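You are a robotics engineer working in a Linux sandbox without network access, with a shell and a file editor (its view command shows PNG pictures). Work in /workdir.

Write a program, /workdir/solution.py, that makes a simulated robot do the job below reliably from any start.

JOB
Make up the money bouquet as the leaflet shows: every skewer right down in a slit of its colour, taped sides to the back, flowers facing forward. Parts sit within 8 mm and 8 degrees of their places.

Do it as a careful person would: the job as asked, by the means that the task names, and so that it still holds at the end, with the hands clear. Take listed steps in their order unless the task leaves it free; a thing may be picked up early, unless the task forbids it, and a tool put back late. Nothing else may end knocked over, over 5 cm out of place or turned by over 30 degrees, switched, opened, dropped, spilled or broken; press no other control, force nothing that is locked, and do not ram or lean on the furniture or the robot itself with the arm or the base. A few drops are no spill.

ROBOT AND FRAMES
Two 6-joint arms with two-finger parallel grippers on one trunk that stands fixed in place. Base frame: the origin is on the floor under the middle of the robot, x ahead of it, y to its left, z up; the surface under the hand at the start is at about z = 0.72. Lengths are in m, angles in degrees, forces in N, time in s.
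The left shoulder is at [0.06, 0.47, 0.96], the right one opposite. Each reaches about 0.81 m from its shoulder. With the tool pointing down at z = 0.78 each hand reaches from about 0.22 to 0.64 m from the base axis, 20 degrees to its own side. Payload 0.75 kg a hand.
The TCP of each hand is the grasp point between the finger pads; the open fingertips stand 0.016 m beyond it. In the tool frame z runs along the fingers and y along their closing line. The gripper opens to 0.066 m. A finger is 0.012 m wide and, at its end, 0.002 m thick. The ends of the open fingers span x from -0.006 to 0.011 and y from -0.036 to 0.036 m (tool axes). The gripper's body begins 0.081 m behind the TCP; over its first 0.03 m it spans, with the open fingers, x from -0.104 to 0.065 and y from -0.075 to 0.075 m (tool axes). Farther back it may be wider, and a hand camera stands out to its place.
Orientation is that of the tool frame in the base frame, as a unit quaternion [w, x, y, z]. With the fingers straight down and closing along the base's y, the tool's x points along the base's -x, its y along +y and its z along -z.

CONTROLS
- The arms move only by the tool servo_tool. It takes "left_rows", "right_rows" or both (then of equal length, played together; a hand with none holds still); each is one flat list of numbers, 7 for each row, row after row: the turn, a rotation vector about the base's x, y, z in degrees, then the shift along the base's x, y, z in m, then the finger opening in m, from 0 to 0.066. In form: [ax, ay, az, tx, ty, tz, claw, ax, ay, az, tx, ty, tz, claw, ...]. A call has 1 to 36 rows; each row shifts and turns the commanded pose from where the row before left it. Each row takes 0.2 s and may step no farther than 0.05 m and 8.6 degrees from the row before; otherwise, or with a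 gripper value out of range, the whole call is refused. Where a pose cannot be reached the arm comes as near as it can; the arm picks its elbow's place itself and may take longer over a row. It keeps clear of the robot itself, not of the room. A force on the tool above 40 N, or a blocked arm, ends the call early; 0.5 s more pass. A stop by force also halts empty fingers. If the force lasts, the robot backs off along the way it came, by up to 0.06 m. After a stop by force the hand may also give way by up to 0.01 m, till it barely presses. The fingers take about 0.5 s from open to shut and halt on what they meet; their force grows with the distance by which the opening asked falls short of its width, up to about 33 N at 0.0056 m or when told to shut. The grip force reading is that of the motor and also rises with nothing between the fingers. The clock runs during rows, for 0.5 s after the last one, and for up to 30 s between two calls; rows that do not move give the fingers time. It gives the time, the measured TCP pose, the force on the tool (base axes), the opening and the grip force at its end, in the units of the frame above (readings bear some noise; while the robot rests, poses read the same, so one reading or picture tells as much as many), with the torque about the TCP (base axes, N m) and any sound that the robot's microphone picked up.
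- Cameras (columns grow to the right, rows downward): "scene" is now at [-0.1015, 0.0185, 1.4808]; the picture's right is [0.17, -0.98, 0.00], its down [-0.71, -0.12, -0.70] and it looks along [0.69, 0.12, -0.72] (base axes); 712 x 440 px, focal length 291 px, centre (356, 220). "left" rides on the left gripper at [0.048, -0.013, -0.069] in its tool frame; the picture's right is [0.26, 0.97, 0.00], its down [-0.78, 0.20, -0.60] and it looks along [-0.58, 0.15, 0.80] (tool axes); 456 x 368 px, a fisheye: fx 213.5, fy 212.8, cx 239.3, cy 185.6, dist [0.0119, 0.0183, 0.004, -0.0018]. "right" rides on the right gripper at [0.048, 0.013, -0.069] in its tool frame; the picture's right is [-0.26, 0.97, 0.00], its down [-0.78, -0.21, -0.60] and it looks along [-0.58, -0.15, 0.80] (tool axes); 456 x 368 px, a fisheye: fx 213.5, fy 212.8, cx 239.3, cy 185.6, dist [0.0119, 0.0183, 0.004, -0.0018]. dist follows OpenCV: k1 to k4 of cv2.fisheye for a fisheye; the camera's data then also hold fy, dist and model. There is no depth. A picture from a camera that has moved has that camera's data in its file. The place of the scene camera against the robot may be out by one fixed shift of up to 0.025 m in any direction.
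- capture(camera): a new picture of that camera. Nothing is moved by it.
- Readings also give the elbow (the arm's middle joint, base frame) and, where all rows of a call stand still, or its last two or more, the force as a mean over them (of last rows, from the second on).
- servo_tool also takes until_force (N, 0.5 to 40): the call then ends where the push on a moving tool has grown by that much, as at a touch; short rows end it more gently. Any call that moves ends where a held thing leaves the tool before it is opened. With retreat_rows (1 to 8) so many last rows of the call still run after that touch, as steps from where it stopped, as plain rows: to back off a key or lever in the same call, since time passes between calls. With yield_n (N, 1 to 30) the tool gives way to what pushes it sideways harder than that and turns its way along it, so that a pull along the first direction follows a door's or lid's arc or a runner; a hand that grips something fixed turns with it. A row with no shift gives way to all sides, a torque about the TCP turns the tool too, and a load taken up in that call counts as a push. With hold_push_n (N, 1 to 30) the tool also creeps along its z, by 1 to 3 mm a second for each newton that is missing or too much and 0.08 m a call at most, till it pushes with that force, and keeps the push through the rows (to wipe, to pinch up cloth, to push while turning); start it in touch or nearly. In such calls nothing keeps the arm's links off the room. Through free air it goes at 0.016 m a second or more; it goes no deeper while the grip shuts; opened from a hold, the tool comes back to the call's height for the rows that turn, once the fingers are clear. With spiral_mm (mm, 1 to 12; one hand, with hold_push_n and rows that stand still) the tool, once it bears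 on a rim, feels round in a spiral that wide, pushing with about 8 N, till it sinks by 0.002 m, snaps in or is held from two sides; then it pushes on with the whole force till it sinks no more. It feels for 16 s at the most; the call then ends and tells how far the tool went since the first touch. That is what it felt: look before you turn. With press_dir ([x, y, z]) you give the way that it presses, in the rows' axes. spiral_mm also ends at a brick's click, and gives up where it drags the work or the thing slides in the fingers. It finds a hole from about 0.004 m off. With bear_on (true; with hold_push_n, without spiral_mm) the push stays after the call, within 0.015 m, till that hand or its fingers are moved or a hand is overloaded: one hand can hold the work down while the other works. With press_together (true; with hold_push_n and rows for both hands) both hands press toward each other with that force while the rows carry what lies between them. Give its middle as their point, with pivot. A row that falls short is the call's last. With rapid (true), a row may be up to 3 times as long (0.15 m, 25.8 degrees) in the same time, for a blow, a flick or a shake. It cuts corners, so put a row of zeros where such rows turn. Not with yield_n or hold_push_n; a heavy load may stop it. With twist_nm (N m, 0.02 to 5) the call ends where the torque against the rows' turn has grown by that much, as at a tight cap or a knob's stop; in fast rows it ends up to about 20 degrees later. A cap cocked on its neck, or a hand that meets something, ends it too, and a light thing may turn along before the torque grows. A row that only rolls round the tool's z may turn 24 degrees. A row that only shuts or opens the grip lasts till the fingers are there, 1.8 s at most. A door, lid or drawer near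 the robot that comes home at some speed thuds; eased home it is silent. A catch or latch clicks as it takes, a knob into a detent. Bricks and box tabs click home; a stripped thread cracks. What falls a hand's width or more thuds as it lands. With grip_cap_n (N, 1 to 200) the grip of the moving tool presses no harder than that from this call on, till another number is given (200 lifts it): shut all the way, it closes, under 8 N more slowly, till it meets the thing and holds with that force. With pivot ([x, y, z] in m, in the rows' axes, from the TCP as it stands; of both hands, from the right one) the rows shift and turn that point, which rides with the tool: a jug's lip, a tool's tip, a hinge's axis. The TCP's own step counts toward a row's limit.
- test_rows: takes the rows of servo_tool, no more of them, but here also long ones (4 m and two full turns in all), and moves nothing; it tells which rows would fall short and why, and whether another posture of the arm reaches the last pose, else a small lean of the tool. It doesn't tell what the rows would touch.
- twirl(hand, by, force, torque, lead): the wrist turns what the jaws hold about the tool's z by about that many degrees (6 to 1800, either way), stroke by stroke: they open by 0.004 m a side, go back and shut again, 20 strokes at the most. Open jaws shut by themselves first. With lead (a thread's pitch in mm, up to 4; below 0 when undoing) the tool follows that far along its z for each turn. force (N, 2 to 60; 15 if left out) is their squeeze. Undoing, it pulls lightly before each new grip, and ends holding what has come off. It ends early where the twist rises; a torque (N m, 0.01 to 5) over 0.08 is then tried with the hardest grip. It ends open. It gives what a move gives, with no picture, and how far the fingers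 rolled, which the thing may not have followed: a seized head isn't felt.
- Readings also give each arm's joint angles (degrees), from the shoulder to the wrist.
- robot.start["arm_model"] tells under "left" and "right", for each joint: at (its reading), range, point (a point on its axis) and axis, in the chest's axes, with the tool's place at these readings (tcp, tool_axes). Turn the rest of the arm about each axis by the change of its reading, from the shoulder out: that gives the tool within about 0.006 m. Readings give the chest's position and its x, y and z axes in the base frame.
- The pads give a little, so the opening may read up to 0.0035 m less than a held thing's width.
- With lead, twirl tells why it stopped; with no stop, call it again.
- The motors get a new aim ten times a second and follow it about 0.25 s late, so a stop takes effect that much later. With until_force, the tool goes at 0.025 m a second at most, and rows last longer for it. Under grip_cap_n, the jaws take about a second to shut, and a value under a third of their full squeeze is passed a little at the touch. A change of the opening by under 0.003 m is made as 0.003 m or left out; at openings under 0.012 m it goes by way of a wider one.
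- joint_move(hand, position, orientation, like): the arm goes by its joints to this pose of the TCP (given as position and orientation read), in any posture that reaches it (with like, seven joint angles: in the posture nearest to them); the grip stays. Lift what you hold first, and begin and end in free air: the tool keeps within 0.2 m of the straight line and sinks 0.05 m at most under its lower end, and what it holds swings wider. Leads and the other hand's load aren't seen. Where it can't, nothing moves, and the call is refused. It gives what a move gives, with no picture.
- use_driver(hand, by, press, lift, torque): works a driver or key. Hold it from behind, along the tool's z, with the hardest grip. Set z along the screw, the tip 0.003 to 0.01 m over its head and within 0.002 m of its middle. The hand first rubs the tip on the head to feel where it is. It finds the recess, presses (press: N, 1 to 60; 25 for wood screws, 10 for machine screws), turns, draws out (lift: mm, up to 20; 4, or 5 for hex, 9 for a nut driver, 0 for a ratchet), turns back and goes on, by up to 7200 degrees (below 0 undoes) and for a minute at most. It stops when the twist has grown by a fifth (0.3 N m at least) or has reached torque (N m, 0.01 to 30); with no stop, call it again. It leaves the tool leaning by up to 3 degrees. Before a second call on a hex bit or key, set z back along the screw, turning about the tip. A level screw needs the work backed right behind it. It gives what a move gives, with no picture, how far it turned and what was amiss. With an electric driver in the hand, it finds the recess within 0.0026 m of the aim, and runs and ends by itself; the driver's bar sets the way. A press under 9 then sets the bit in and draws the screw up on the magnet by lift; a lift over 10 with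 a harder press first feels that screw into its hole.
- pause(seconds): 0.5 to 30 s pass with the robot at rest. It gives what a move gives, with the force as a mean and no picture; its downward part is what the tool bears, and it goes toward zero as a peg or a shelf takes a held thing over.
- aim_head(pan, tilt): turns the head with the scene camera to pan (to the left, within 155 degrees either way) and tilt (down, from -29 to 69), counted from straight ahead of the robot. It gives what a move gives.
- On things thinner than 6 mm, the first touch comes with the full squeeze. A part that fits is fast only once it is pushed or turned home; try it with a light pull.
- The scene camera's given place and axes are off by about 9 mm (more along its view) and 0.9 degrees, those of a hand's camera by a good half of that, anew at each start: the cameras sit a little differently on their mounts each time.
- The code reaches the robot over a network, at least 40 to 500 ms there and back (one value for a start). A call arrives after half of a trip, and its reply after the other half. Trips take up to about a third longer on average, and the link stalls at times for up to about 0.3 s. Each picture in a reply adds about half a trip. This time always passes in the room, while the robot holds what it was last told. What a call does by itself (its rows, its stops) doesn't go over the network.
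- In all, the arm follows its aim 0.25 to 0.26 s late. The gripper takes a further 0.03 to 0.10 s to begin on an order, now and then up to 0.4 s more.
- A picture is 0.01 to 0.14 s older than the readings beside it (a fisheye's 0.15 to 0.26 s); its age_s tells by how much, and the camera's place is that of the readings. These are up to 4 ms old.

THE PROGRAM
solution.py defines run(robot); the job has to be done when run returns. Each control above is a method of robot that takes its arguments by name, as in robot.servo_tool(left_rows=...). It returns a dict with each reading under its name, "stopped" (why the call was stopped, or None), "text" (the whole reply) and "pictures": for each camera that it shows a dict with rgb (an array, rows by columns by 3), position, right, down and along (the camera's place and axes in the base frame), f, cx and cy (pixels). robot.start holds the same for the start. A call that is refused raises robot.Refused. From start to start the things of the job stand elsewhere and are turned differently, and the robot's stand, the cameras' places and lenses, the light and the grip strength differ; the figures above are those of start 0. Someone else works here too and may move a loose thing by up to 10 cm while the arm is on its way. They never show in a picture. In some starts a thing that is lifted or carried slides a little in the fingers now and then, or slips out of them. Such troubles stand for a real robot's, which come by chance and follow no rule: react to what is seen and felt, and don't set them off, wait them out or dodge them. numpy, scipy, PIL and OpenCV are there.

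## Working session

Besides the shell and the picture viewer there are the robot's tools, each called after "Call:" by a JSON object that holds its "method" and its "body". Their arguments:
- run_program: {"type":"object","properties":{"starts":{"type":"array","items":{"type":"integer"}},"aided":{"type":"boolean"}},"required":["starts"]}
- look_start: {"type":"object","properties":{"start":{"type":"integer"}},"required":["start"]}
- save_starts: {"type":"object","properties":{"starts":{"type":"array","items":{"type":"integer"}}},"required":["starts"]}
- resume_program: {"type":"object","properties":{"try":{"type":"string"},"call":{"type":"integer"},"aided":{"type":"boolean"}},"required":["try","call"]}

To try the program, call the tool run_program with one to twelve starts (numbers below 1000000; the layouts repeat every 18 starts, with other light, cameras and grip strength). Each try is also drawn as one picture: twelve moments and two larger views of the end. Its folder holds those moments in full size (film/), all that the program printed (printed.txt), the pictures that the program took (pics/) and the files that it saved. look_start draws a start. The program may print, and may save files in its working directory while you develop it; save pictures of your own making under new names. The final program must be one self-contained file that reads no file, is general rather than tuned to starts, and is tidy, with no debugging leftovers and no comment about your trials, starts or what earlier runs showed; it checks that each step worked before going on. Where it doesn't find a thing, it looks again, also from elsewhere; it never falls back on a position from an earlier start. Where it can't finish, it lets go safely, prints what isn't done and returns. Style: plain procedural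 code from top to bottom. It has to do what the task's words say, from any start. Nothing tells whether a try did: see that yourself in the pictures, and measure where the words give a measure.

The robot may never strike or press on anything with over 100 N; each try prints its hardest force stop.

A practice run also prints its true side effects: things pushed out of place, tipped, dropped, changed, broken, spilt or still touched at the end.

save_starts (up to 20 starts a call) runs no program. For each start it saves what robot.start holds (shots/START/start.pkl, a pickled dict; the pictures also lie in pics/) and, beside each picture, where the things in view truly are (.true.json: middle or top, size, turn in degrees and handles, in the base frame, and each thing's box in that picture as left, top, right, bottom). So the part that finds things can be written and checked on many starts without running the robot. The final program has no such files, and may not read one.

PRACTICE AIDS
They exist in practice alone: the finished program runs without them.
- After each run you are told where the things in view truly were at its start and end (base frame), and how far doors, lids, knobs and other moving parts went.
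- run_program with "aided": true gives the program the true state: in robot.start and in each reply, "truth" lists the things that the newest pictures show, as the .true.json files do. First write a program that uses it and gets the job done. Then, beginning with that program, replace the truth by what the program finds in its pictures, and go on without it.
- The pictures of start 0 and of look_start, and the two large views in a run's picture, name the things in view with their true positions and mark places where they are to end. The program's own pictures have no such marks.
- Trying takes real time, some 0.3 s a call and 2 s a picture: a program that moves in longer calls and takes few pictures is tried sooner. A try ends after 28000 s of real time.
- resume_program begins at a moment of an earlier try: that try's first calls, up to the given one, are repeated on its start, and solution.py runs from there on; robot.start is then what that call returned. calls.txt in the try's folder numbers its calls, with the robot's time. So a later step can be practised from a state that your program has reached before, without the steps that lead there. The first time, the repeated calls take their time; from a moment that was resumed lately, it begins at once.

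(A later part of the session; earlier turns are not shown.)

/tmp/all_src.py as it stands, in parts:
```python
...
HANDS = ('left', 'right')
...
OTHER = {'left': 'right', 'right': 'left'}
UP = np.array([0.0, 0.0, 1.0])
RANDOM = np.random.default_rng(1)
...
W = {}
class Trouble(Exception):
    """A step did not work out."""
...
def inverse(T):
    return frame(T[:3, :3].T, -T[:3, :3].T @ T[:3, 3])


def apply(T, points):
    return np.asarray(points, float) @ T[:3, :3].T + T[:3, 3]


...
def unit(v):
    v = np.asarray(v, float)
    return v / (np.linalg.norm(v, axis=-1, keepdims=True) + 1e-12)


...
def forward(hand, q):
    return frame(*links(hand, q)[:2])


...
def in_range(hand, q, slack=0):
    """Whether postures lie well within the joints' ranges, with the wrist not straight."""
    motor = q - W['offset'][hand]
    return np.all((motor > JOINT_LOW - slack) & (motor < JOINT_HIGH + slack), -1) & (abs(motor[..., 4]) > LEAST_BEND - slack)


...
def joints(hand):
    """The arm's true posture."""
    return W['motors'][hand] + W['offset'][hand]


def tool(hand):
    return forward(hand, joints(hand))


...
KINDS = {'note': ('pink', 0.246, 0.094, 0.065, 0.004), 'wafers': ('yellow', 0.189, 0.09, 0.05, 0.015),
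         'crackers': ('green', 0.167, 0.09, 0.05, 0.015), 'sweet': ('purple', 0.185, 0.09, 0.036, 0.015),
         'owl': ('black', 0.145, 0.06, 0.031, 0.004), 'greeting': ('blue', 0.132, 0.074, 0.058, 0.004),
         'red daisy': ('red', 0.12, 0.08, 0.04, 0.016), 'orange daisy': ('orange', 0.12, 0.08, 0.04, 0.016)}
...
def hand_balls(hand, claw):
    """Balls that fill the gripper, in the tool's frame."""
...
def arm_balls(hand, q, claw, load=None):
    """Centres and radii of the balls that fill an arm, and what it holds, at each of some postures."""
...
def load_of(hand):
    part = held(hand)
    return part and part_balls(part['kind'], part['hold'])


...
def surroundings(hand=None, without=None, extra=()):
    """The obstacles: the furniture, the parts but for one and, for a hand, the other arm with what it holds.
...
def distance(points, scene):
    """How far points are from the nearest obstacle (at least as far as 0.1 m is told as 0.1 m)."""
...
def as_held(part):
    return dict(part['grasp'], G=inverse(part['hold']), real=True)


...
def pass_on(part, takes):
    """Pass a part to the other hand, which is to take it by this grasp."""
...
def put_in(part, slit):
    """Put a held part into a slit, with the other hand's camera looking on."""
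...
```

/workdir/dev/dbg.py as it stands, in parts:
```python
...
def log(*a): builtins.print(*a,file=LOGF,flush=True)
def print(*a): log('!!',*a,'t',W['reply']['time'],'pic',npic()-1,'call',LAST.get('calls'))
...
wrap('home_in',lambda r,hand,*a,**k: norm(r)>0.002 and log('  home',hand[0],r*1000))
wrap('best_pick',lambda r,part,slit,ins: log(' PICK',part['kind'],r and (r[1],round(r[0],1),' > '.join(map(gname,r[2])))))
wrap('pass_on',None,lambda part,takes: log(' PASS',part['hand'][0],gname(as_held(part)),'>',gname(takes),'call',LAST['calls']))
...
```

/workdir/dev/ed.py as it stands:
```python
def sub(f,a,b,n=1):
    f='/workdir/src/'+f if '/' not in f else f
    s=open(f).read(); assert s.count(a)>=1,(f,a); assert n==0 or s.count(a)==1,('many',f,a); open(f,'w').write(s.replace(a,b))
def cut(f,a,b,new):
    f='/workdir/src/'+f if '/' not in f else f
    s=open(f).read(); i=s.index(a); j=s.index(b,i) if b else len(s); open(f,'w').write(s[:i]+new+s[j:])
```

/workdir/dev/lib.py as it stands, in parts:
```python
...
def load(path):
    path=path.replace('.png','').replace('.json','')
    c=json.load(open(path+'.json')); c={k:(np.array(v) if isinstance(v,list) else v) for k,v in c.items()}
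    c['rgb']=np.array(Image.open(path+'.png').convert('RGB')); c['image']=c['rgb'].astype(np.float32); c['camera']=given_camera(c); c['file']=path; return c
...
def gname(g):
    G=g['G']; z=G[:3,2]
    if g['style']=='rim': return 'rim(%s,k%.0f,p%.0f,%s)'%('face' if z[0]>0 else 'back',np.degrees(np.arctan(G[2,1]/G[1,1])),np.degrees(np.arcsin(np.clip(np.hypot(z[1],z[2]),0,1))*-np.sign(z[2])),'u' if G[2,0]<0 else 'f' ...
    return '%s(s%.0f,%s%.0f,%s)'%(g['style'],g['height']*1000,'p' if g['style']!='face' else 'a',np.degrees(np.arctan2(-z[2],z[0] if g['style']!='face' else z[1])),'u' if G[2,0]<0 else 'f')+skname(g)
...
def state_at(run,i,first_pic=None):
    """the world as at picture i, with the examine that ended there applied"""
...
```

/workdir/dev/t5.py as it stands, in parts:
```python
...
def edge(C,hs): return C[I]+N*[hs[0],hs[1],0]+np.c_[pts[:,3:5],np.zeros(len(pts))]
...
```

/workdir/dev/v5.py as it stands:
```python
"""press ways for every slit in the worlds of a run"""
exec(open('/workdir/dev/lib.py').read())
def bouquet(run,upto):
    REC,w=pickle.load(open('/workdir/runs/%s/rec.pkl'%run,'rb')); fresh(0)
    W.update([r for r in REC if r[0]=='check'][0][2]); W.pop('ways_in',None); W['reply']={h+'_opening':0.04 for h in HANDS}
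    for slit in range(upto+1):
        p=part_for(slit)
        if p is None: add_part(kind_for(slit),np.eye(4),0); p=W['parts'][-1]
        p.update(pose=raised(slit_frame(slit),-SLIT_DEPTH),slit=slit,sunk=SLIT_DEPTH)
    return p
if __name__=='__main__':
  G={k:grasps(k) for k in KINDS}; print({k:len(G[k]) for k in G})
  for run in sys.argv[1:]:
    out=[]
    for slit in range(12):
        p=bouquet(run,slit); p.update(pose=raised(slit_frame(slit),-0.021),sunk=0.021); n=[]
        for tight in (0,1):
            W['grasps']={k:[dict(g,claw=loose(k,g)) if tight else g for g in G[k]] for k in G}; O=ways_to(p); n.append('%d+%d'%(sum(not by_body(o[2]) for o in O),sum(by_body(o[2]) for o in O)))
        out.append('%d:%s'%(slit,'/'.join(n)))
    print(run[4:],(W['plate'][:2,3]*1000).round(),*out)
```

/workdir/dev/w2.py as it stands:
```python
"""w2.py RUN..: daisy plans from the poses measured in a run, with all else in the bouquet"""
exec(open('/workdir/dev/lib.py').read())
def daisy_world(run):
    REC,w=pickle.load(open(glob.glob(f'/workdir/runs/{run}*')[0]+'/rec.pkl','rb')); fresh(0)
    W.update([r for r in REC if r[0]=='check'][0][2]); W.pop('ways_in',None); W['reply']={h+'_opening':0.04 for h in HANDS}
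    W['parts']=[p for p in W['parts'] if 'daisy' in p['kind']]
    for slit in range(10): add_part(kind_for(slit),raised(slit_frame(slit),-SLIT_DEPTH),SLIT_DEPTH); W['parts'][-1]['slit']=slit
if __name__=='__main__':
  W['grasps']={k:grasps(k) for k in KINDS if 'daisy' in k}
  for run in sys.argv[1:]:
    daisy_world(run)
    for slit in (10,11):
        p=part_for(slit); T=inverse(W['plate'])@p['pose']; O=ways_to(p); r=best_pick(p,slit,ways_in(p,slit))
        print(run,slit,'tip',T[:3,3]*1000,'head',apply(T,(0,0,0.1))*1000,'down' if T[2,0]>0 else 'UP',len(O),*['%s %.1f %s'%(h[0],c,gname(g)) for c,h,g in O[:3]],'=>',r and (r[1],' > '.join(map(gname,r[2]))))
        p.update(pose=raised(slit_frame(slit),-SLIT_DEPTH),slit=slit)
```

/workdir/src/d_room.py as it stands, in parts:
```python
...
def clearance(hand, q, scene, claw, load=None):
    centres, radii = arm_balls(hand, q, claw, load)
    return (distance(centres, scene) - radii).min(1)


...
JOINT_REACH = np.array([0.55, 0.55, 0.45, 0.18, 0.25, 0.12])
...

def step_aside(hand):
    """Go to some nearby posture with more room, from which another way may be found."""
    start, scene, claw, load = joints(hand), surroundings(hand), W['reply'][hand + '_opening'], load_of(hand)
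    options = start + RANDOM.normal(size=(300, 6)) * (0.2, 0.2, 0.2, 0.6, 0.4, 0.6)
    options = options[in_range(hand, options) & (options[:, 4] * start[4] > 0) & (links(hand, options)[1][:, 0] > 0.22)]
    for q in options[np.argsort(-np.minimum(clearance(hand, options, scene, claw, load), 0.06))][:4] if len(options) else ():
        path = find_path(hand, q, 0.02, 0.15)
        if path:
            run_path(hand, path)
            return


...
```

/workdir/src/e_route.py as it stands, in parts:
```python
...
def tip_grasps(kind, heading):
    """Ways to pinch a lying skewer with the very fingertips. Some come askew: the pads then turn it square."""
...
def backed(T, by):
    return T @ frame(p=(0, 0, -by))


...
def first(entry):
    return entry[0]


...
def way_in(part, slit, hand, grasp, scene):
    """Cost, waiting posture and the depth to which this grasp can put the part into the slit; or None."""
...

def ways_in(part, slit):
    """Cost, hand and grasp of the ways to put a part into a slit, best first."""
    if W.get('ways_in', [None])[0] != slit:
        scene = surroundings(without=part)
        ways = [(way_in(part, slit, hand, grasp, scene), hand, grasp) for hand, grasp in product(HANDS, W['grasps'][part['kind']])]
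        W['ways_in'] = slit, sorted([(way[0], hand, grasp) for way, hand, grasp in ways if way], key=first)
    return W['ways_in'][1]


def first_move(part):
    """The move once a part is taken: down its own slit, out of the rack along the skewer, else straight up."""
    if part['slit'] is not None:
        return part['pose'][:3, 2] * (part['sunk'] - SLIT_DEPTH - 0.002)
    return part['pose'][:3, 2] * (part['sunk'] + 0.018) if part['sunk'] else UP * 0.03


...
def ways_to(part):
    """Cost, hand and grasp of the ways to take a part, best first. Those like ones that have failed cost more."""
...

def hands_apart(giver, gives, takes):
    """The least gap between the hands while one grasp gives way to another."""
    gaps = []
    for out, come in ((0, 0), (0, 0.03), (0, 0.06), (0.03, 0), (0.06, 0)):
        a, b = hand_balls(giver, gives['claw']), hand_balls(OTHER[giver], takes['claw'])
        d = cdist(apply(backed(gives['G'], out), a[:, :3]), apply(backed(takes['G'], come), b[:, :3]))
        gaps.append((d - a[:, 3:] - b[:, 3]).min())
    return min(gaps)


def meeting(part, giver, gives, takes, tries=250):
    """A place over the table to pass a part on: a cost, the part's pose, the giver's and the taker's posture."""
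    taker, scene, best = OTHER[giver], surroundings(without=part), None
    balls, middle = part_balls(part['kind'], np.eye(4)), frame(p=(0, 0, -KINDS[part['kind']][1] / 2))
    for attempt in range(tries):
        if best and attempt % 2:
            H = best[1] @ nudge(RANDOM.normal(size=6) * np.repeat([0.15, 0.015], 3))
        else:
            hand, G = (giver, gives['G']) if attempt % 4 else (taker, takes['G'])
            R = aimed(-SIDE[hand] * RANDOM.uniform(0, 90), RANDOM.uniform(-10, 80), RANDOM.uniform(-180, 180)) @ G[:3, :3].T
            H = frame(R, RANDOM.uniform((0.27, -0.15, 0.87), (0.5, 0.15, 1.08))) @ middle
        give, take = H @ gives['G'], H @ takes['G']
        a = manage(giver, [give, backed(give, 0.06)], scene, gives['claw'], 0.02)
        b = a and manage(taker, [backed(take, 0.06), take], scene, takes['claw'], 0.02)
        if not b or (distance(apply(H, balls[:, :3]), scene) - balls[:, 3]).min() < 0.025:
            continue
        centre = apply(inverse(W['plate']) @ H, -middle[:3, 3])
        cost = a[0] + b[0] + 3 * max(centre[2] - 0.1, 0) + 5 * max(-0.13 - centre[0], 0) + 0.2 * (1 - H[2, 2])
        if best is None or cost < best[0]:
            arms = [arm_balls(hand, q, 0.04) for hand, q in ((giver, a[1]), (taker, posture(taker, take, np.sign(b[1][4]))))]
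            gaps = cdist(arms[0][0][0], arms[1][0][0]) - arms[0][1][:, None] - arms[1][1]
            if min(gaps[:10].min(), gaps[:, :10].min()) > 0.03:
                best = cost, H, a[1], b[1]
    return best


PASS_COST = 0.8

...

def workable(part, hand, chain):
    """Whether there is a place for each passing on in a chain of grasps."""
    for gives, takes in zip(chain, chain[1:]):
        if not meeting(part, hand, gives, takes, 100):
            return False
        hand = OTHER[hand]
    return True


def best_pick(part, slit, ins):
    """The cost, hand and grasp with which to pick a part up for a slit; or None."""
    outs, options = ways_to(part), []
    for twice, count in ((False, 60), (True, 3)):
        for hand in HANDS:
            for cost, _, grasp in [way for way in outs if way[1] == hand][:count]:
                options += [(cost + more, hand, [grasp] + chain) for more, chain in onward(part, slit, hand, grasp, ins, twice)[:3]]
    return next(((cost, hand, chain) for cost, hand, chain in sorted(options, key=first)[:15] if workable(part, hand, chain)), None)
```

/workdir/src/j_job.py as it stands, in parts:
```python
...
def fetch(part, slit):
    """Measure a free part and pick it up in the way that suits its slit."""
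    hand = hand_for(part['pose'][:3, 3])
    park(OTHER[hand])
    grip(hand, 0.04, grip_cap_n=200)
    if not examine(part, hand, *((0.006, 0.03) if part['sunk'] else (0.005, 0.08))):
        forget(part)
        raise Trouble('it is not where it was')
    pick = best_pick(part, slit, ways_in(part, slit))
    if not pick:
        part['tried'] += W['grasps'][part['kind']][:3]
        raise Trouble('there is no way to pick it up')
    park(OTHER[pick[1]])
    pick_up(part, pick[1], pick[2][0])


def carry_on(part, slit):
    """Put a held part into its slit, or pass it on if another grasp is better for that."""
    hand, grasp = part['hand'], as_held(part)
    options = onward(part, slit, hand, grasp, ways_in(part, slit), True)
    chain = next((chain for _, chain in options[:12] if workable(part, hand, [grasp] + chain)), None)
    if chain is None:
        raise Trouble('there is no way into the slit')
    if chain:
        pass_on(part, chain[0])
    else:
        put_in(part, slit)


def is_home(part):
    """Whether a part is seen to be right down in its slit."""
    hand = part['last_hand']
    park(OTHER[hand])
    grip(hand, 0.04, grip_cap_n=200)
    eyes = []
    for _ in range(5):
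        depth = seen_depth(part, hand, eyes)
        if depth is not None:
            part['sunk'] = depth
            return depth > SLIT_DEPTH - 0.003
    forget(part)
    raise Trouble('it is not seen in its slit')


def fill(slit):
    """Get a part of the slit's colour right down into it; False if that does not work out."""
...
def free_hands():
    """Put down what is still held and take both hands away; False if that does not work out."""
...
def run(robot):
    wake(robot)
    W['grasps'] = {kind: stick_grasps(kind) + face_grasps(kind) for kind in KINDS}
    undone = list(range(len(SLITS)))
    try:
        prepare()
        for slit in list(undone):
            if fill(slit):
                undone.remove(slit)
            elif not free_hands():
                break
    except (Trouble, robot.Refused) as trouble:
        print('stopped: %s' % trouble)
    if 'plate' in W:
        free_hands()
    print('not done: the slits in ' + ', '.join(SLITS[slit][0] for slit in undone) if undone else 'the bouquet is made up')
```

```bash
cd /workdir; cat > /tmp/e6.py <<'E'
exec(open('/workdir/dev/ed.py').read())
cut('e_route.py','def ways_in(','def first_move(','')
cut('e_route.py','def hands_apart(','def meeting(','''def hands_apart(giver, gives, takes):
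    """The least gap between the hands while one grasp gives way to another."""
    a, b = hand_balls(giver, gives['claw']), hand_balls(OTHER[giver], takes['claw'])
    return min((cdist(apply(backed(gives['G'], out), a[:, :3]), apply(backed(takes['G'], come), b[:, :3])) - a[:, 3:] - b[:, 3]).min()
               for out, come in ((0, 0), (0, 0.03), (0, 0.06), (0.03, 0), (0.06, 0)))


''')
cut('e_route.py','PASS_COST = 0.8','def workable(','''# A route is a cost and a chain of grasps: the hands take turns, and the last grasp puts the part into its slit.
PASS_COST = 0.8


def straight_in(part, slit, hand, grasp, scene):
    """The route, if any, on which a hand keeps its grasp."""
    way = way_in(part, slit, hand, grasp, scene)
    return [(way[0], [grasp])] if way else []


def passed_on(hand, grasp, routes, count, limit=np.inf):
    """The first few routes on which a grasp gives way to one of these routes of the other hand."""
    found = []
    for cost, chain in routes:
        if len(found) == count or cost + PASS_COST > limit:
            break
        apart = hands_apart(hand, grasp, chain[0])
        if apart > (0.004 if grasp.get('real') else 0.007):
            found.append((cost + PASS_COST + 0.003 / (apart - 0.002), [grasp] + chain))
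    return found


def routes_into(part, slit):
    """Each hand's routes into a slit, best first."""
    if W.get('routes', [None])[0] != slit:
        scene, grasps = surroundings(without=part), W['grasps'][part['kind']]
        stages = [{hand: sorted(sum((straight_in(part, slit, hand, grasp, scene) for grasp in grasps), []), key=first)[:20]
                   for hand in HANDS}]
        for _ in range(2):
            stages.append({hand: sorted(sum((passed_on(hand, grasp, stages[-1][OTHER[hand]][:10], 1) for grasp in grasps[::3]), []),
                                        key=first)[:40] for hand in HANDS})
        W['routes'] = slit, {hand: sorted(sum((stage[hand] for stage in stages), []), key=first) for hand in HANDS}
    return W['routes'][1]


def onward(part, slit, hand, grasp, count, limit=np.inf):
    """The routes from a grasp into a slit, best first."""
    return sorted(straight_in(part, slit, hand, grasp, surroundings(without=part))
                  + passed_on(hand, grasp, routes_into(part, slit)[OTHER[hand]], count, limit), key=first)


''')
cut('e_route.py','def best_pick(',None,'''def best_pick(part, slit):
    """The cost, hand and chain of grasps with which to pick a part up for a slit; or None."""
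    ways, options = ways_to(part), []
    for cost, hand, grasp in sorted(sum(([way for way in ways if way[1] == hand][:60] for hand in HANDS), []), key=first):
        limit = min(options, key=first, default=[np.inf])[0] + 1 - cost
        options += [(cost + more, hand, chain) for more, chain in onward(part, slit, hand, grasp, 4, limit)[:3]]
    return next((option for option in sorted(options, key=first)[:25] if workable(part, *option[1:])), None)
''')
sub('j_job.py',"best_pick(part, slit, ways_in(part, slit))","best_pick(part, slit)")
cut('j_job.py',"    hand, grasp = part['hand'], as_held(part)\n    options","def is_home","""    routes = onward(part, slit, part['hand'], as_held(part), 12)
    chain = next((chain for _, chain in routes if workable(part, part['hand'], chain)), None)
    if chain is None:
        raise Trouble('there is no way into the slit')
    if chain[1:]:
        pass_on(part, chain[1])
    else:
        put_in(part, slit)


""")
sub('j_job.py',"            if fill(slit):\n","            if fill(slit) or free_hands() and fill(slit):\n")
sub('/workdir/dev/dbg.py',"lambda r,part,slit,ins: log(' PICK',part['kind'],r and (r[1],round(r[0],1),","lambda r,part,slit: log(' PICK',part['kind'],r and (r[1],round(float(r[0]),1),")
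sub('/workdir/dev/lib.py',"W.pop('ways_in',None)\n    W['grasps']","W.pop('routes',None)\n    W['grasps']")
E
python3 /tmp/e6.py; sed -i "s/'ways_in'/'routes'/g; s/best_pick(p,slit,ways_in(p,slit))/best_pick(p,slit)/" dev/w1.py dev/w2.py dev/v5.py; cat > dev/v4.py <<'E'
exec(open('/workdir/dev/lib.py').read())
def report(part,slit):
    t=time.time(); hand,g=part['hand'],as_held(part)
    O=onward(part,slit,hand,g,12); print(len(O),'%.1fs'%(time.time()-t),[(round(float(c),1),[gname(t) for t in ch],workable(part,hand,ch)) for c,ch in O[:3]])
part=state_at('035_start21',80,78); report(part,4)
part=state_at('035_start21',155,154); report(part,11)
part=state_at('035_start16',147); g=next(g for g in W['grasps'][part['kind']] if gname(g)=='edge(s48,p160,u)'); part.update(hand='right',grasp=g,hold=inverse(g['G'])); report(part,11)
run='035_start29'; part=state_at(run,150); REC,w=pickle.load(open('/workdir/runs/%s/rec.pkl'%run,'rb')); k=[i for i,r in enumerate(REC) if r[0]=='pic'][150]
g=next(g for g in tip_grasps('sweet',0) if gname(g)=='tips(s15,p-30,u)<0,0>'); T=inverse(W['plate'])@part['pose']; print(T[:3,3]*1000,apply(T,UP*0.185)*1000)
m=[r for r in REC[k:k+12] if r[0]=='move']; print([(r[1],forward(r[1],r[3])[:3,3]*1000) for r in m[:3]]); W['motors']['right']=m[1][5]; part.update(hand='right',grasp=g,hold=inverse(g['G']))
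sc=surroundings('right'); c,r=arm_balls('right',joints('right'),0.005,load_of('right')); d=distance(c[0],sc)-r; i=np.argsort(d)[:6]; print(i,len(r)-len(load_of('right')),d[i]*1000,apply(inverse(W['plate']),c[0][i])*1000)
print([(apply(inverse(W['plate']),T[:3,3])*1000,h*1000) for T,h in W['racks']],[(q['kind'],apply(inverse(W['plate']),q['pose'][:3,3])*1000) for q in W['parts'] if q['slit'] is None])
E
OPENBLAS_NUM_THREADS=1 python3 dev/v4.py 2>&1 | cut -c1-600; cat dev/w1.py
```

```text
12 2.4s [(4.3, ['face(s226,a151,f)', 'edge(s22,p-140,u)', 'face(s151,a15,f)', 'front(s49,p35,u)'], True), (4.3, ['face(s226,a151,f)', 'edge(s22,p-40,u)', 'face(s151,a15,f)', 'front(s49,p35,u)'], True), (4.3, ['face(s226,a151,f)', 'edge(s22,p-160,f)', 'face(s151,a15,f)', 'front(s49,p35,u)'], True)]
0 0.9s []
4 0.9s [(5.8, ['edge(s48,p160,u)', 'edge(s18,p-0,u)', 'face(s100,a60,f)'], True), (5.8, ['edge(s48,p160,u)', 'edge(s18,p-60,u)', 'face(s100,a60,f)'], True), (6.0, ['edge(s48,p160,u)', 'edge(s18,p-120,f)', 'face(s100,a60,f)'], True)]
[ -79.25 -270.51  -12.74] [  -0.77 -119.37  -85.03]
[('right', array([ 468.06, -338.66,  827.05])), ('right', array([ 467.41, -338.05,  820.02])), ('right', array([ 608.25, -296.67, 1124.37]))]
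[76 46 42 75 37 44] 73 [-0.7   0.51  0.88  1.63  1.87  1.95] [[ -60.5  -232.67   -9.2 ]
 [ -83.31 -235.64   68.65]
 [ -79.68 -237.57   52.55]
 [ -66.36 -244.13   -3.7 ]
 [ -77.64 -240.34   40.3 ]
 [ -50.32 -252.39   68.88]]
[(array([ -28., -262.,  -72.]), array([142.,  60.,  28.])), (array([-27., 257., -72.]), array([141.,  45.,  28.])), (array([ 25., 685., -20.]), array([275., 315.,  80.]))] [('greeting', array([ -22., -300.,  -73.])), ('owl', array([ -64., -224.,  -73.])), ('red daisy', array([-166.71, -223.22,  -66.2 ])), ('orange daisy', array([-181.69,  -52.44,  -64.21])), ('sweet', array([ -79.25, -270.51,  -12.74]))]
"""w1.py starts: the plan for every slit in the true world"""
exec(open('/workdir/dev/lib.py').read())
fresh(0); W['grasps']={k:grasps(k) for k in KINDS}; print({k:len(v) for k,v in W['grasps'].items()})
slits=eval(os.environ.get('SL','range(12)'))
for st in map(int,sys.argv[1:]):
    true_world(st); W.pop('routes',None); out=[]; t0=time.time()
    for slit in range(12):
        p=part_for(slit); ghost=p is None
        if ghost: p=dict(kind=kind_for(slit),hand=None,slit=None,tried=[],sunk=0,pose=frame(p=(0,0,5))); W['parts'].append(p)
        if slit in slits:
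            ins=ways_in(p,slit); r=None if ghost else best_pick(p,slit,ins)
            if r:
                h=r[1] if len(r[2])%2 else OTHER[r[1]]; w=way_in(p,slit,h,r[2][-1],surroundings(without=p))
                out.append('%d:%s %s d%.0f'%(slit,r[1][0].upper(),'>'.join(gname(g) if g is r[2][-1] or slit>9 else g['style'] for g in r[2]).replace('front','F').replace('face','f').replace('edge','e'),w[2]*1000))
            else: out.append('%d:%s ins%d'%(slit,'ghost' if ghost else 'NONE',len(ins)))
        p['pose']=raised(slit_frame(slit),-SLIT_DEPTH); p['slit']=slit; p['sunk']=SLIT_DEPTH
    print('==',st,'%.0fs'%(time.time()-t0),' | '.join(out),flush=True)
```

```bash
cd /workdir; cat > /tmp/e7.py <<'E'
exec(open('/workdir/dev/ed.py').read())
sub('e_route.py',"""            stages.append({hand: sorted(sum((passed_on(hand, grasp, stages[-1][OTHER[hand]][:10], 1) for grasp in grasps[::3]), []),
                                        key=first)[:40] for hand in HANDS})""","""            stages.append({hand: sorted(sum((passed_on(hand, grasp, stages[-1][OTHER[hand]], 1) for grasp in grasps[::3]), []),
                                        key=first) for hand in HANDS})""")
sub('d_room.py','''def step_aside(hand):
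    """Go to some nearby posture with more room, from which another way may be found."""
''','''def edge_clear(hand):
    """Edge away, in small steps, from whatever is close to the arm or its load."""
    path, scene, claw, load = [joints(hand)], surroundings(hand), W['reply'][hand + '_opening'], load_of(hand)
    while len(path) < 16 and clearance(hand, path[-1], scene, claw, load)[0] < 0.02:
        options = path[-1] + np.vstack([np.zeros(6), unit(RANDOM.normal(size=(150, 6))) * 0.008 / JOINT_REACH])
        centres, radii = arm_balls(hand, options, claw, load)
        crowding = np.exp((radii - distance(centres, scene)) / 0.006).sum(1)
        path.append(options[(crowding + 1000 * ~in_range(hand, options, 0.07)).argmin()])
    if path[1:]:
        follow(hand, path[1:], 0.012, learn=0)


def step_aside(hand):
    """Go to some nearby posture with more room, from which another way may be found."""
    edge_clear(hand)
''')
E
python3 /tmp/e7.py; cat >> dev/v4.py <<'E'
def follow(hand,path,*a,**k): print('edge',[round(float(clearance(hand,q,sc,0.005,load_of(hand))[0])*1000,1) for q in path],(forward(hand,path[-1])[:3,3]-tool(hand)[:3,3])*1000)
edge_clear('right')
E
OPENBLAS_NUM_THREADS=1 python3 dev/v4.py 2>&1 | cut -c1-400 | grep -v "^ *\[[ (-]"; sed -i "s/ins=ways_in(p,slit); r=None if ghost else best_pick(p,slit,ins)/ins=routes_into(p,slit)['left']; r=None if ghost else best_pick(p,slit)/" dev/w1.py; OPENBLAS_NUM_THREADS=1 python3 dev/w2.py 035_start29 | cut -c1-400;  OPENBLAS_NUM_THREADS=1 python3 dev/w1.py 0 3 | cut -c1-900
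```

```text
12 2.4s [(4.3, ['face(s226,a151,f)', 'edge(s22,p-140,u)', 'face(s151,a15,f)', 'front(s49,p35,u)'], True), (4.3, ['face(s226,a151,f)', 'edge(s22,p-40,u)', 'face(s151,a15,f)', 'front(s49,p35,u)'], True), (4.3, ['face(s226,a151,f)', 'edge(s22,p-160,f)', 'face(s151,a15,f)', 'front(s49,p35,u)'], True)]
10 1.2s [(6.7, ['edge(s58,p155,u)', 'edge(s18,p-60,u)', 'edge(s48,p-180,f)', 'face(s100,a75,u)'], True), (6.8, ['edge(s58,p155,u)', 'edge(s18,p-40,f)', 'edge(s48,p-180,f)', 'face(s100,a75,u)'], True), (6.9, ['edge(s58,p155,u)', 'edge(s18,p-120,f)', 'edge(s48,p-20,f)', 'face(s100,a75,u)'], True)]
4 1.1s [(5.8, ['edge(s48,p160,u)', 'edge(s18,p-0,u)', 'face(s100,a60,f)'], True), (5.8, ['edge(s48,p160,u)', 'edge(s18,p-60,u)', 'face(s100,a60,f)'], True), (6.0, ['edge(s48,p160,u)', 'edge(s18,p-120,f)', 'face(s100,a60,f)'], True)]
[76 46 42 75 37 44] 73 [-0.7   0.51  0.88  1.63  1.87  1.95] [[ -60.5  -232.67   -9.2 ]
edge [-1.3, 1.0, 2.9, 3.3, 6.4, 7.7, 11.9, 14.9, 14.6, 19.0, 20.1] [  2.7  -33.52  39.66]
035_start29 10 tip [-166.71 -223.22  -66.2 ] head [-187.38 -125.38  -65.93] down 593 r 0.4 edge(s58,p140,u) r 0.4 edge(s48,p140,u) r 0.4 edge(s38,p140,u) => ('right', 'edge(s38,p-180,u) > face(s100,a120,f)')
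035_start29 11 tip [-181.69  -52.44  -64.21] head [-125.73   30.43  -63.52] down 750 r 0.3 edge(s68,p-180,u) r 0.3 edge(s58,p-180,u) r 0.3 edge(s48,p-180,u) => ('right', 'edge(s68,p-180,u) > edge(s18,p-60,u) > face(s100,a75,u)')
{'note': 323, 'wafers': 232, 'crackers': 235, 'sweet': 232, 'owl': 153, 'greeting': 217, 'red daisy': 174, 'orange daisy': 174}
== 0 38s 0:L F(s72,p40,u) d35 | 1:L F(s54,p40,u) d31 | 2:L f>F(s49,p25,u) d27 | 3:L F(s49,p35,u) d20 | 4:L f>F(s49,p35,u) d20 | 5:R f>F(s70,p15,u) d35 | 6:R f>F(s68,p20,u) d23 | 7:R f>F(s70,p15,u) d20 | 8:R f(s125,a105,u) d35 | 9:R F(s57,p35,u) d27 | 10:R e(s48,p-140,f)>f(s100,a120,f) d31 | 11:R e(s58,p140,u)>e(s18,p-60,u)>f(s100,a75,u) d35
== 3 37s 0:R F(s72,p40,u) d35 | 1:L f>F(s49,p30,u) d27 | 2:L f>F(s49,p25,u) d27 | 3:L F(s49,p40,u) d23 | 4:L f>f(s226,a60,u) d35 | 5:R f>e>F(s58,p30,u) d35 | 6:R f>F(s63,p25,u) d23 | 7:R f>e>F(s58,p30,u) d23 | 8:R f(s125,a105,u) d35 | 9:R F(s57,p35,u) d27 | 10:R e(s18,p-140,f)>f(s100,a120,f) d31 | 11:R e(s68,p160,u)>e(s18,p-60,u)>f(s100,a75,u) d35
```

```bash
cd /workdir; cat > dev/v9.py <<'E'
"""where parts were when they left the tool, and carried end poses"""
exec(open('/workdir/dev/lib.py').read())
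import re
for run in sorted(glob.glob('/workdir/runs/%s*'%sys.argv[1])):
    if not os.path.exists(run+'/rec.pkl'): continue
    REC,w=pickle.load(open(run+'/rec.pkl','rb')); W.update(w); xs=[]
    for r in REC:
        if r[0]=='pic':
            for q in r[4]['parts'] or []:
                if q['hand']: xs.append(apply(inverse(W['plate'])@r[3][q['hand']]@q['hold'],UP*KINDS[q['kind']][1]*0.6)*1000)
    xs=np.array(xs); print(run[14:],'plate',(W['plate'][:2,3]*1000).round(),'x',np.sort(xs[:,0])[[0,4,10,20]].round(),'z',np.sort(xs[:,2])[[-1,-5,-10,-20]].round(),[(k,(apply(inverse(W['plate']),v)*1000).round()) for k,v in w['last_seen'].items()])
E
python3 dev/v9.py 03; grep -B12 -A30 "STOPPED 450.8" runs/031_start3/log.txt | cut -c1-170 | grep -v "^  add"
```

```text
031_start0 plate [487.  18.] x [-157. -130. -125.  -84.] z [173. 162. 152. 139.] [('owl', array([-53., -29.,  82.]))]
031_start1 plate [544. -78.] x [-143. -143. -138. -124.] z [170. 165. 163. 148.] []
031_start10 plate [493. -78.] x [-146. -137. -131. -127.] z [187. 173. 163. 147.] [('owl', array([-73., -21., 122.])), ('greeting', array([-51.,  21.,  82.]))]
031_start11 plate [540. -91.] x [-139. -134. -124. -100.] z [172. 166. 153. 149.] [('red daisy', array([-50., 106.,  82.]))]
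031_start2 plate [435.  19.] x [-143. -119.  -89.  -77.] z [171. 166. 151. 141.] [('crackers', array([  35., -258.,    2.]))]
031_start3 plate [ 486. -135.] x [-153. -137. -127. -122.] z [172. 167. 166. 148.] [('owl', array([-141.,   35.,  -37.]))]
031_start4 plate [448. -31.] x [-136. -135. -126.  -98.] z [175. 173. 166. 148.] [('owl', array([ 164., -212.,   17.])), ('greeting', array([ 76., -88.,  17.]))]
031_start5 plate [492.  25.] x [-125. -121. -114.  -83.] z [173. 166. 149. 142.] [('owl', array([-43., -25.,  53.])), ('greeting', array([ 214., -204.,   17.]))]
031_start6 plate [497. -76.] x [-152. -144. -129. -122.] z [173. 169. 153. 146.] [('red daisy', array([ 161., -209.,  299.]))]
031_start7 plate [543. -33.] x [-131. -131. -122. -119.] z [167. 164. 150. 132.] [('owl', array([-120.,   69.,  115.])), ('greeting', array([-43.,  18.,  58.])), ('red daisy', array([-40., 135.,  86.]))]
031_start8 plate [440.  71.] x [-126. -125.  -99.  -86.] z [256. 171. 154. 148.] [('orange daisy', array([-106., -113.,  -64.]))]
031_start9 plate [439.  73.] x [-130. -124. -109.  -77.] z [172. 167. 150. 145.] []
035_start12 plate [445.  15.] x [-136. -132. -115.  -88.] z [222. 170. 153. 143.] [('red daisy', array([-41.,  97.,  77.])), ('orange daisy', array([ -52., -107.,   86.]))]
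035_start13 plate [440.  18.] x [-143. -139. -136. -120.] z [200. 172. 152. 143.] []
035_start14 plate [ 447. -130.] x [-129. -118. -105.  -93.] z [186. 169. 168. 153.] [('wafers', array([232., 208.,  17.])), ('orange daisy', array([-152.,  -71.,  -61.]))]
035_start15 plate [446. -76.] x [-139. -131. -130. -121.] z [175. 168. 166. 150.] [('orange daisy', array([-154.,   69.,  -53.]))]
035_start16 plate [489.  24.] x [-138. -126. -101.  -52.] z [175. 168. 151. 142.] [('orange daisy', array([-161.,  -53.,  -53.]))]
035_start17 plate [ 437. -130.] x [-143. -141. -120. -101.] z [173. 166. 150. 144.] []
035_start21 plate [ 488. -137.] x [-126. -124. -112.  -94.] z [173. 173. 167. 147.] [('note', array([-132.,   49.,  -42.])), ('orange daisy', array([-186.,   95.,  -54.]))]
035_start22 plate [444. -24.] x [-137. -124. -102.  -88.] z [170. 166. 152. 134.] []
035_start24 plate [497. -72.] x [-139. -130. -127. -116.] z [171. 163. 151. 142.] [('red daisy', array([-43.,  99.,  76.])), ('orange daisy', array([ -46., -105.,   86.]))]
035_start25 plate [539. -33.] x [-143. -139. -132. -125.] z [174. 167. 153. 148.] [('red daisy', array([-43.,  99.,  75.])), ('orange daisy', array([-112., -149.,  -54.]))]
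035_start28 plate [494. -74.] x [-135. -131. -127. -127.] z [172. 164. 158. 148.] [('red daisy', array([-139.,  -54.,  -54.]))]
035_start29 plate [541. -88.] x [-139. -134. -129. -121.] z [174. 167. 151. 148.] [('wafers', array([-192.,  163.,  -44.])), ('sweet', array([ 37., -35.,  37.])), ('orange daisy', array([-170.,   56.,  -61.]))]
  loose orange daisy 26 0.30 [-150.7   82.4  -76. ] 0.26 [-166.8   74.6  -28. ] pic 29
  loose orange daisy 3 0.30 [-166.6   90.6  -64. ] pic 32
  settle ('down', 'tape 0.83 body 0.44', 'true-est [1.8 0.9 2.6] tilt 90/90 yaw -164')
racks [-166. -324.  118. -200.] [-170.  210.  112.  304.]
CHECK 148 slit 0 t 402.4 real 243 cpu 20 pic 33
  examine l True pic 33-34 rot [-0.2 -0.7] tip [-1.3 -5.1 -0. ] sd 0.6 6.0 22 true-est [2.8 1.2 2. ] tilt 1/1 yaw -90
 PICK note ('right', np.float64(1.3), 'front(s72,p40,u)')
  grip r 0.0046 33.4
!! pink slit: out of reach t 448.6 pic 34 call 168
 PUT r front(s72,p40,u) call 168
STOPPED 450.8 servo_tool stopped in row 4 (right hand): the held thing left the tool; the commanded pose is now the measured one [] call 169
!! pink slit: it has slipped out of the fingers t 454.7 pic 34 call 172
  examine l True pic 35-36 rot [ 1.5 -1.9] tip [4.  7.5 0.2] sd 0.7 6.0 22 true-est [ 1.4 -1.9 -0.9] tilt 2/4 yaw -90
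 PICK note ('left', np.float64(1.5), 'face(s226,a75,u) > front(s72,p20,u)')
  grip l 0.0 32.8
  slide to 18: -17 -3 11 18 aside [ 1.1 -1.5]
 PASS l face(s226,a75,u) > front(s72,p20,u) call 194
  jm l True 1.2s [  2.1  -0.2   8.9  -4.5 -13.3 -25.4] err [-0.   0.2 -0.6 -5.   0.6  5. ] None
  examine r True pic 37-38 rot [3.7 0.2] tip [ 2.6  5.2 -3.7] sd 0.5 0.9 23 true-est [ 1.6 -0.6  1.3] tilt 68/69 yaw 38
  grip r 0.0048 33.4
 PUT r front(s72,p20,u) call 215
  examine l True pic 39-40 rot [ 0.5 -0.5] tip [ 1.5  0.2 -0.4] sd 0.4 0.8 33 true-est [ 0.8  2.1 -0.4] tilt 14/14 yaw -90
  examine l True pic 41-42 rot [-0.1  0.1] tip [-0.3  0.1  0.5] sd 0.5 0.7 33 true-est [ 0.1  1.8 -1.8] tilt 14/13 yaw -90
  enter True [ 0.1 -0.2  8.4] [-0.8 -1.1  6.1] [-0.3 -1.4  2.4] [-0.6 -1.2  1.2] [-0.8 -1.9 -1.1] [-0.6 -1.2  0. ] [-1.  -0.6 -2.3] [-0.3  0.4 -3.1] [ 0.1  1.2 -5.6] [ 0.
  slide to -17: -13 -15 -15 aside [-0.4  0.3]
  in_mouth True call 242 
  slide to -38: -19 -21 -24 -29 -32 -33 aside [0.2 0.7]
  depth r 32.6 pic 43 rot [-0.8 -0.1] tip [ 0.  -0.1 -0. ] sd 3.0 3.0 2 TRUE [ -2.5   2.9 -33.1] tilt 13/14
SLIT 0 done
CHECK 256 slit 1 t 623.5 real 423 cpu 35 pic 44
  examine l True pic 44-45 rot [ 0.3 -1.2] tip [-5.3 -4.1 -0.1] sd 0.6 6.0 22 true-est [1.4 1.2 2.2] tilt 1/1 yaw -90
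 PICK note ('left', np.float64(1.7), 'face(s226,a150,f) > front(s54,p25,u)')
  grip l 0.0 32.8
  slide to 18: -17 -5 7 17 aside [-1.8  1.4]
 PASS l face(s226,a150,f) > front(s54,p25,u) call 279
  examine r True pic 46-48 46x rot [-0.1 -0.1] tip [0.7 3.4 0.3] sd 0.3 0.7 33 true-est [ 0.9 -2.3  0.9] tilt 22/21 yaw -80
  grip r 0.0048 33.1
 PUT r front(s54,p25,u) call 304
  examine l True pic 49-51 50x rot [0.4 1. ] tip [-0.3  0.2  1.2] sd 1.6 1.1 33 true-est [-0.3  1.2 -0.9] tilt 20/20 yaw -87
  examine l True pic 52-55 rot [0.1 0.2] tip [0.6 0.  0.1] sd 1.0 0.7 3333 true-est [-1.   2.  -1.6] tilt 19/19 yaw -87
  enter True [ 1.3 -1.   8.9] [ 0.6 -0.7  5.9] [ 0.9 -0.3  4.8] [ 0.3 -0.8  2.8] [0.2 0.1 0.6] [-0.2  0.2 -1.9] [-0.4 -0.1 -5. ] [ 0.  -0.3 -6.4] call 336
```

```bash
cd /workdir && ls && wc -l src/*.py && cat dev/mk.sh && cat dev/y1.py
```

```text
__pycache__
bak
dev
pics
runs
shots
solution.py
src
start0
truths.txt
   212 src/a_head.py
   201 src/b_move.py
   161 src/c_plate.py
   270 src/d_room.py
   260 src/e_route.py
   149 src/f_look.py
   302 src/g_stick.py
   291 src/h_find.py
   286 src/i_handle.py
   120 src/j_job.py
  2252 total
#!/bin/bash
cd /workdir; cat src/*.py dev/dbg.py "$@" > solution.py; python3 -m py_compile solution.py
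LIMIT=4500
def experiment(robot):
    real_run(robot)
    picture('scene')
```

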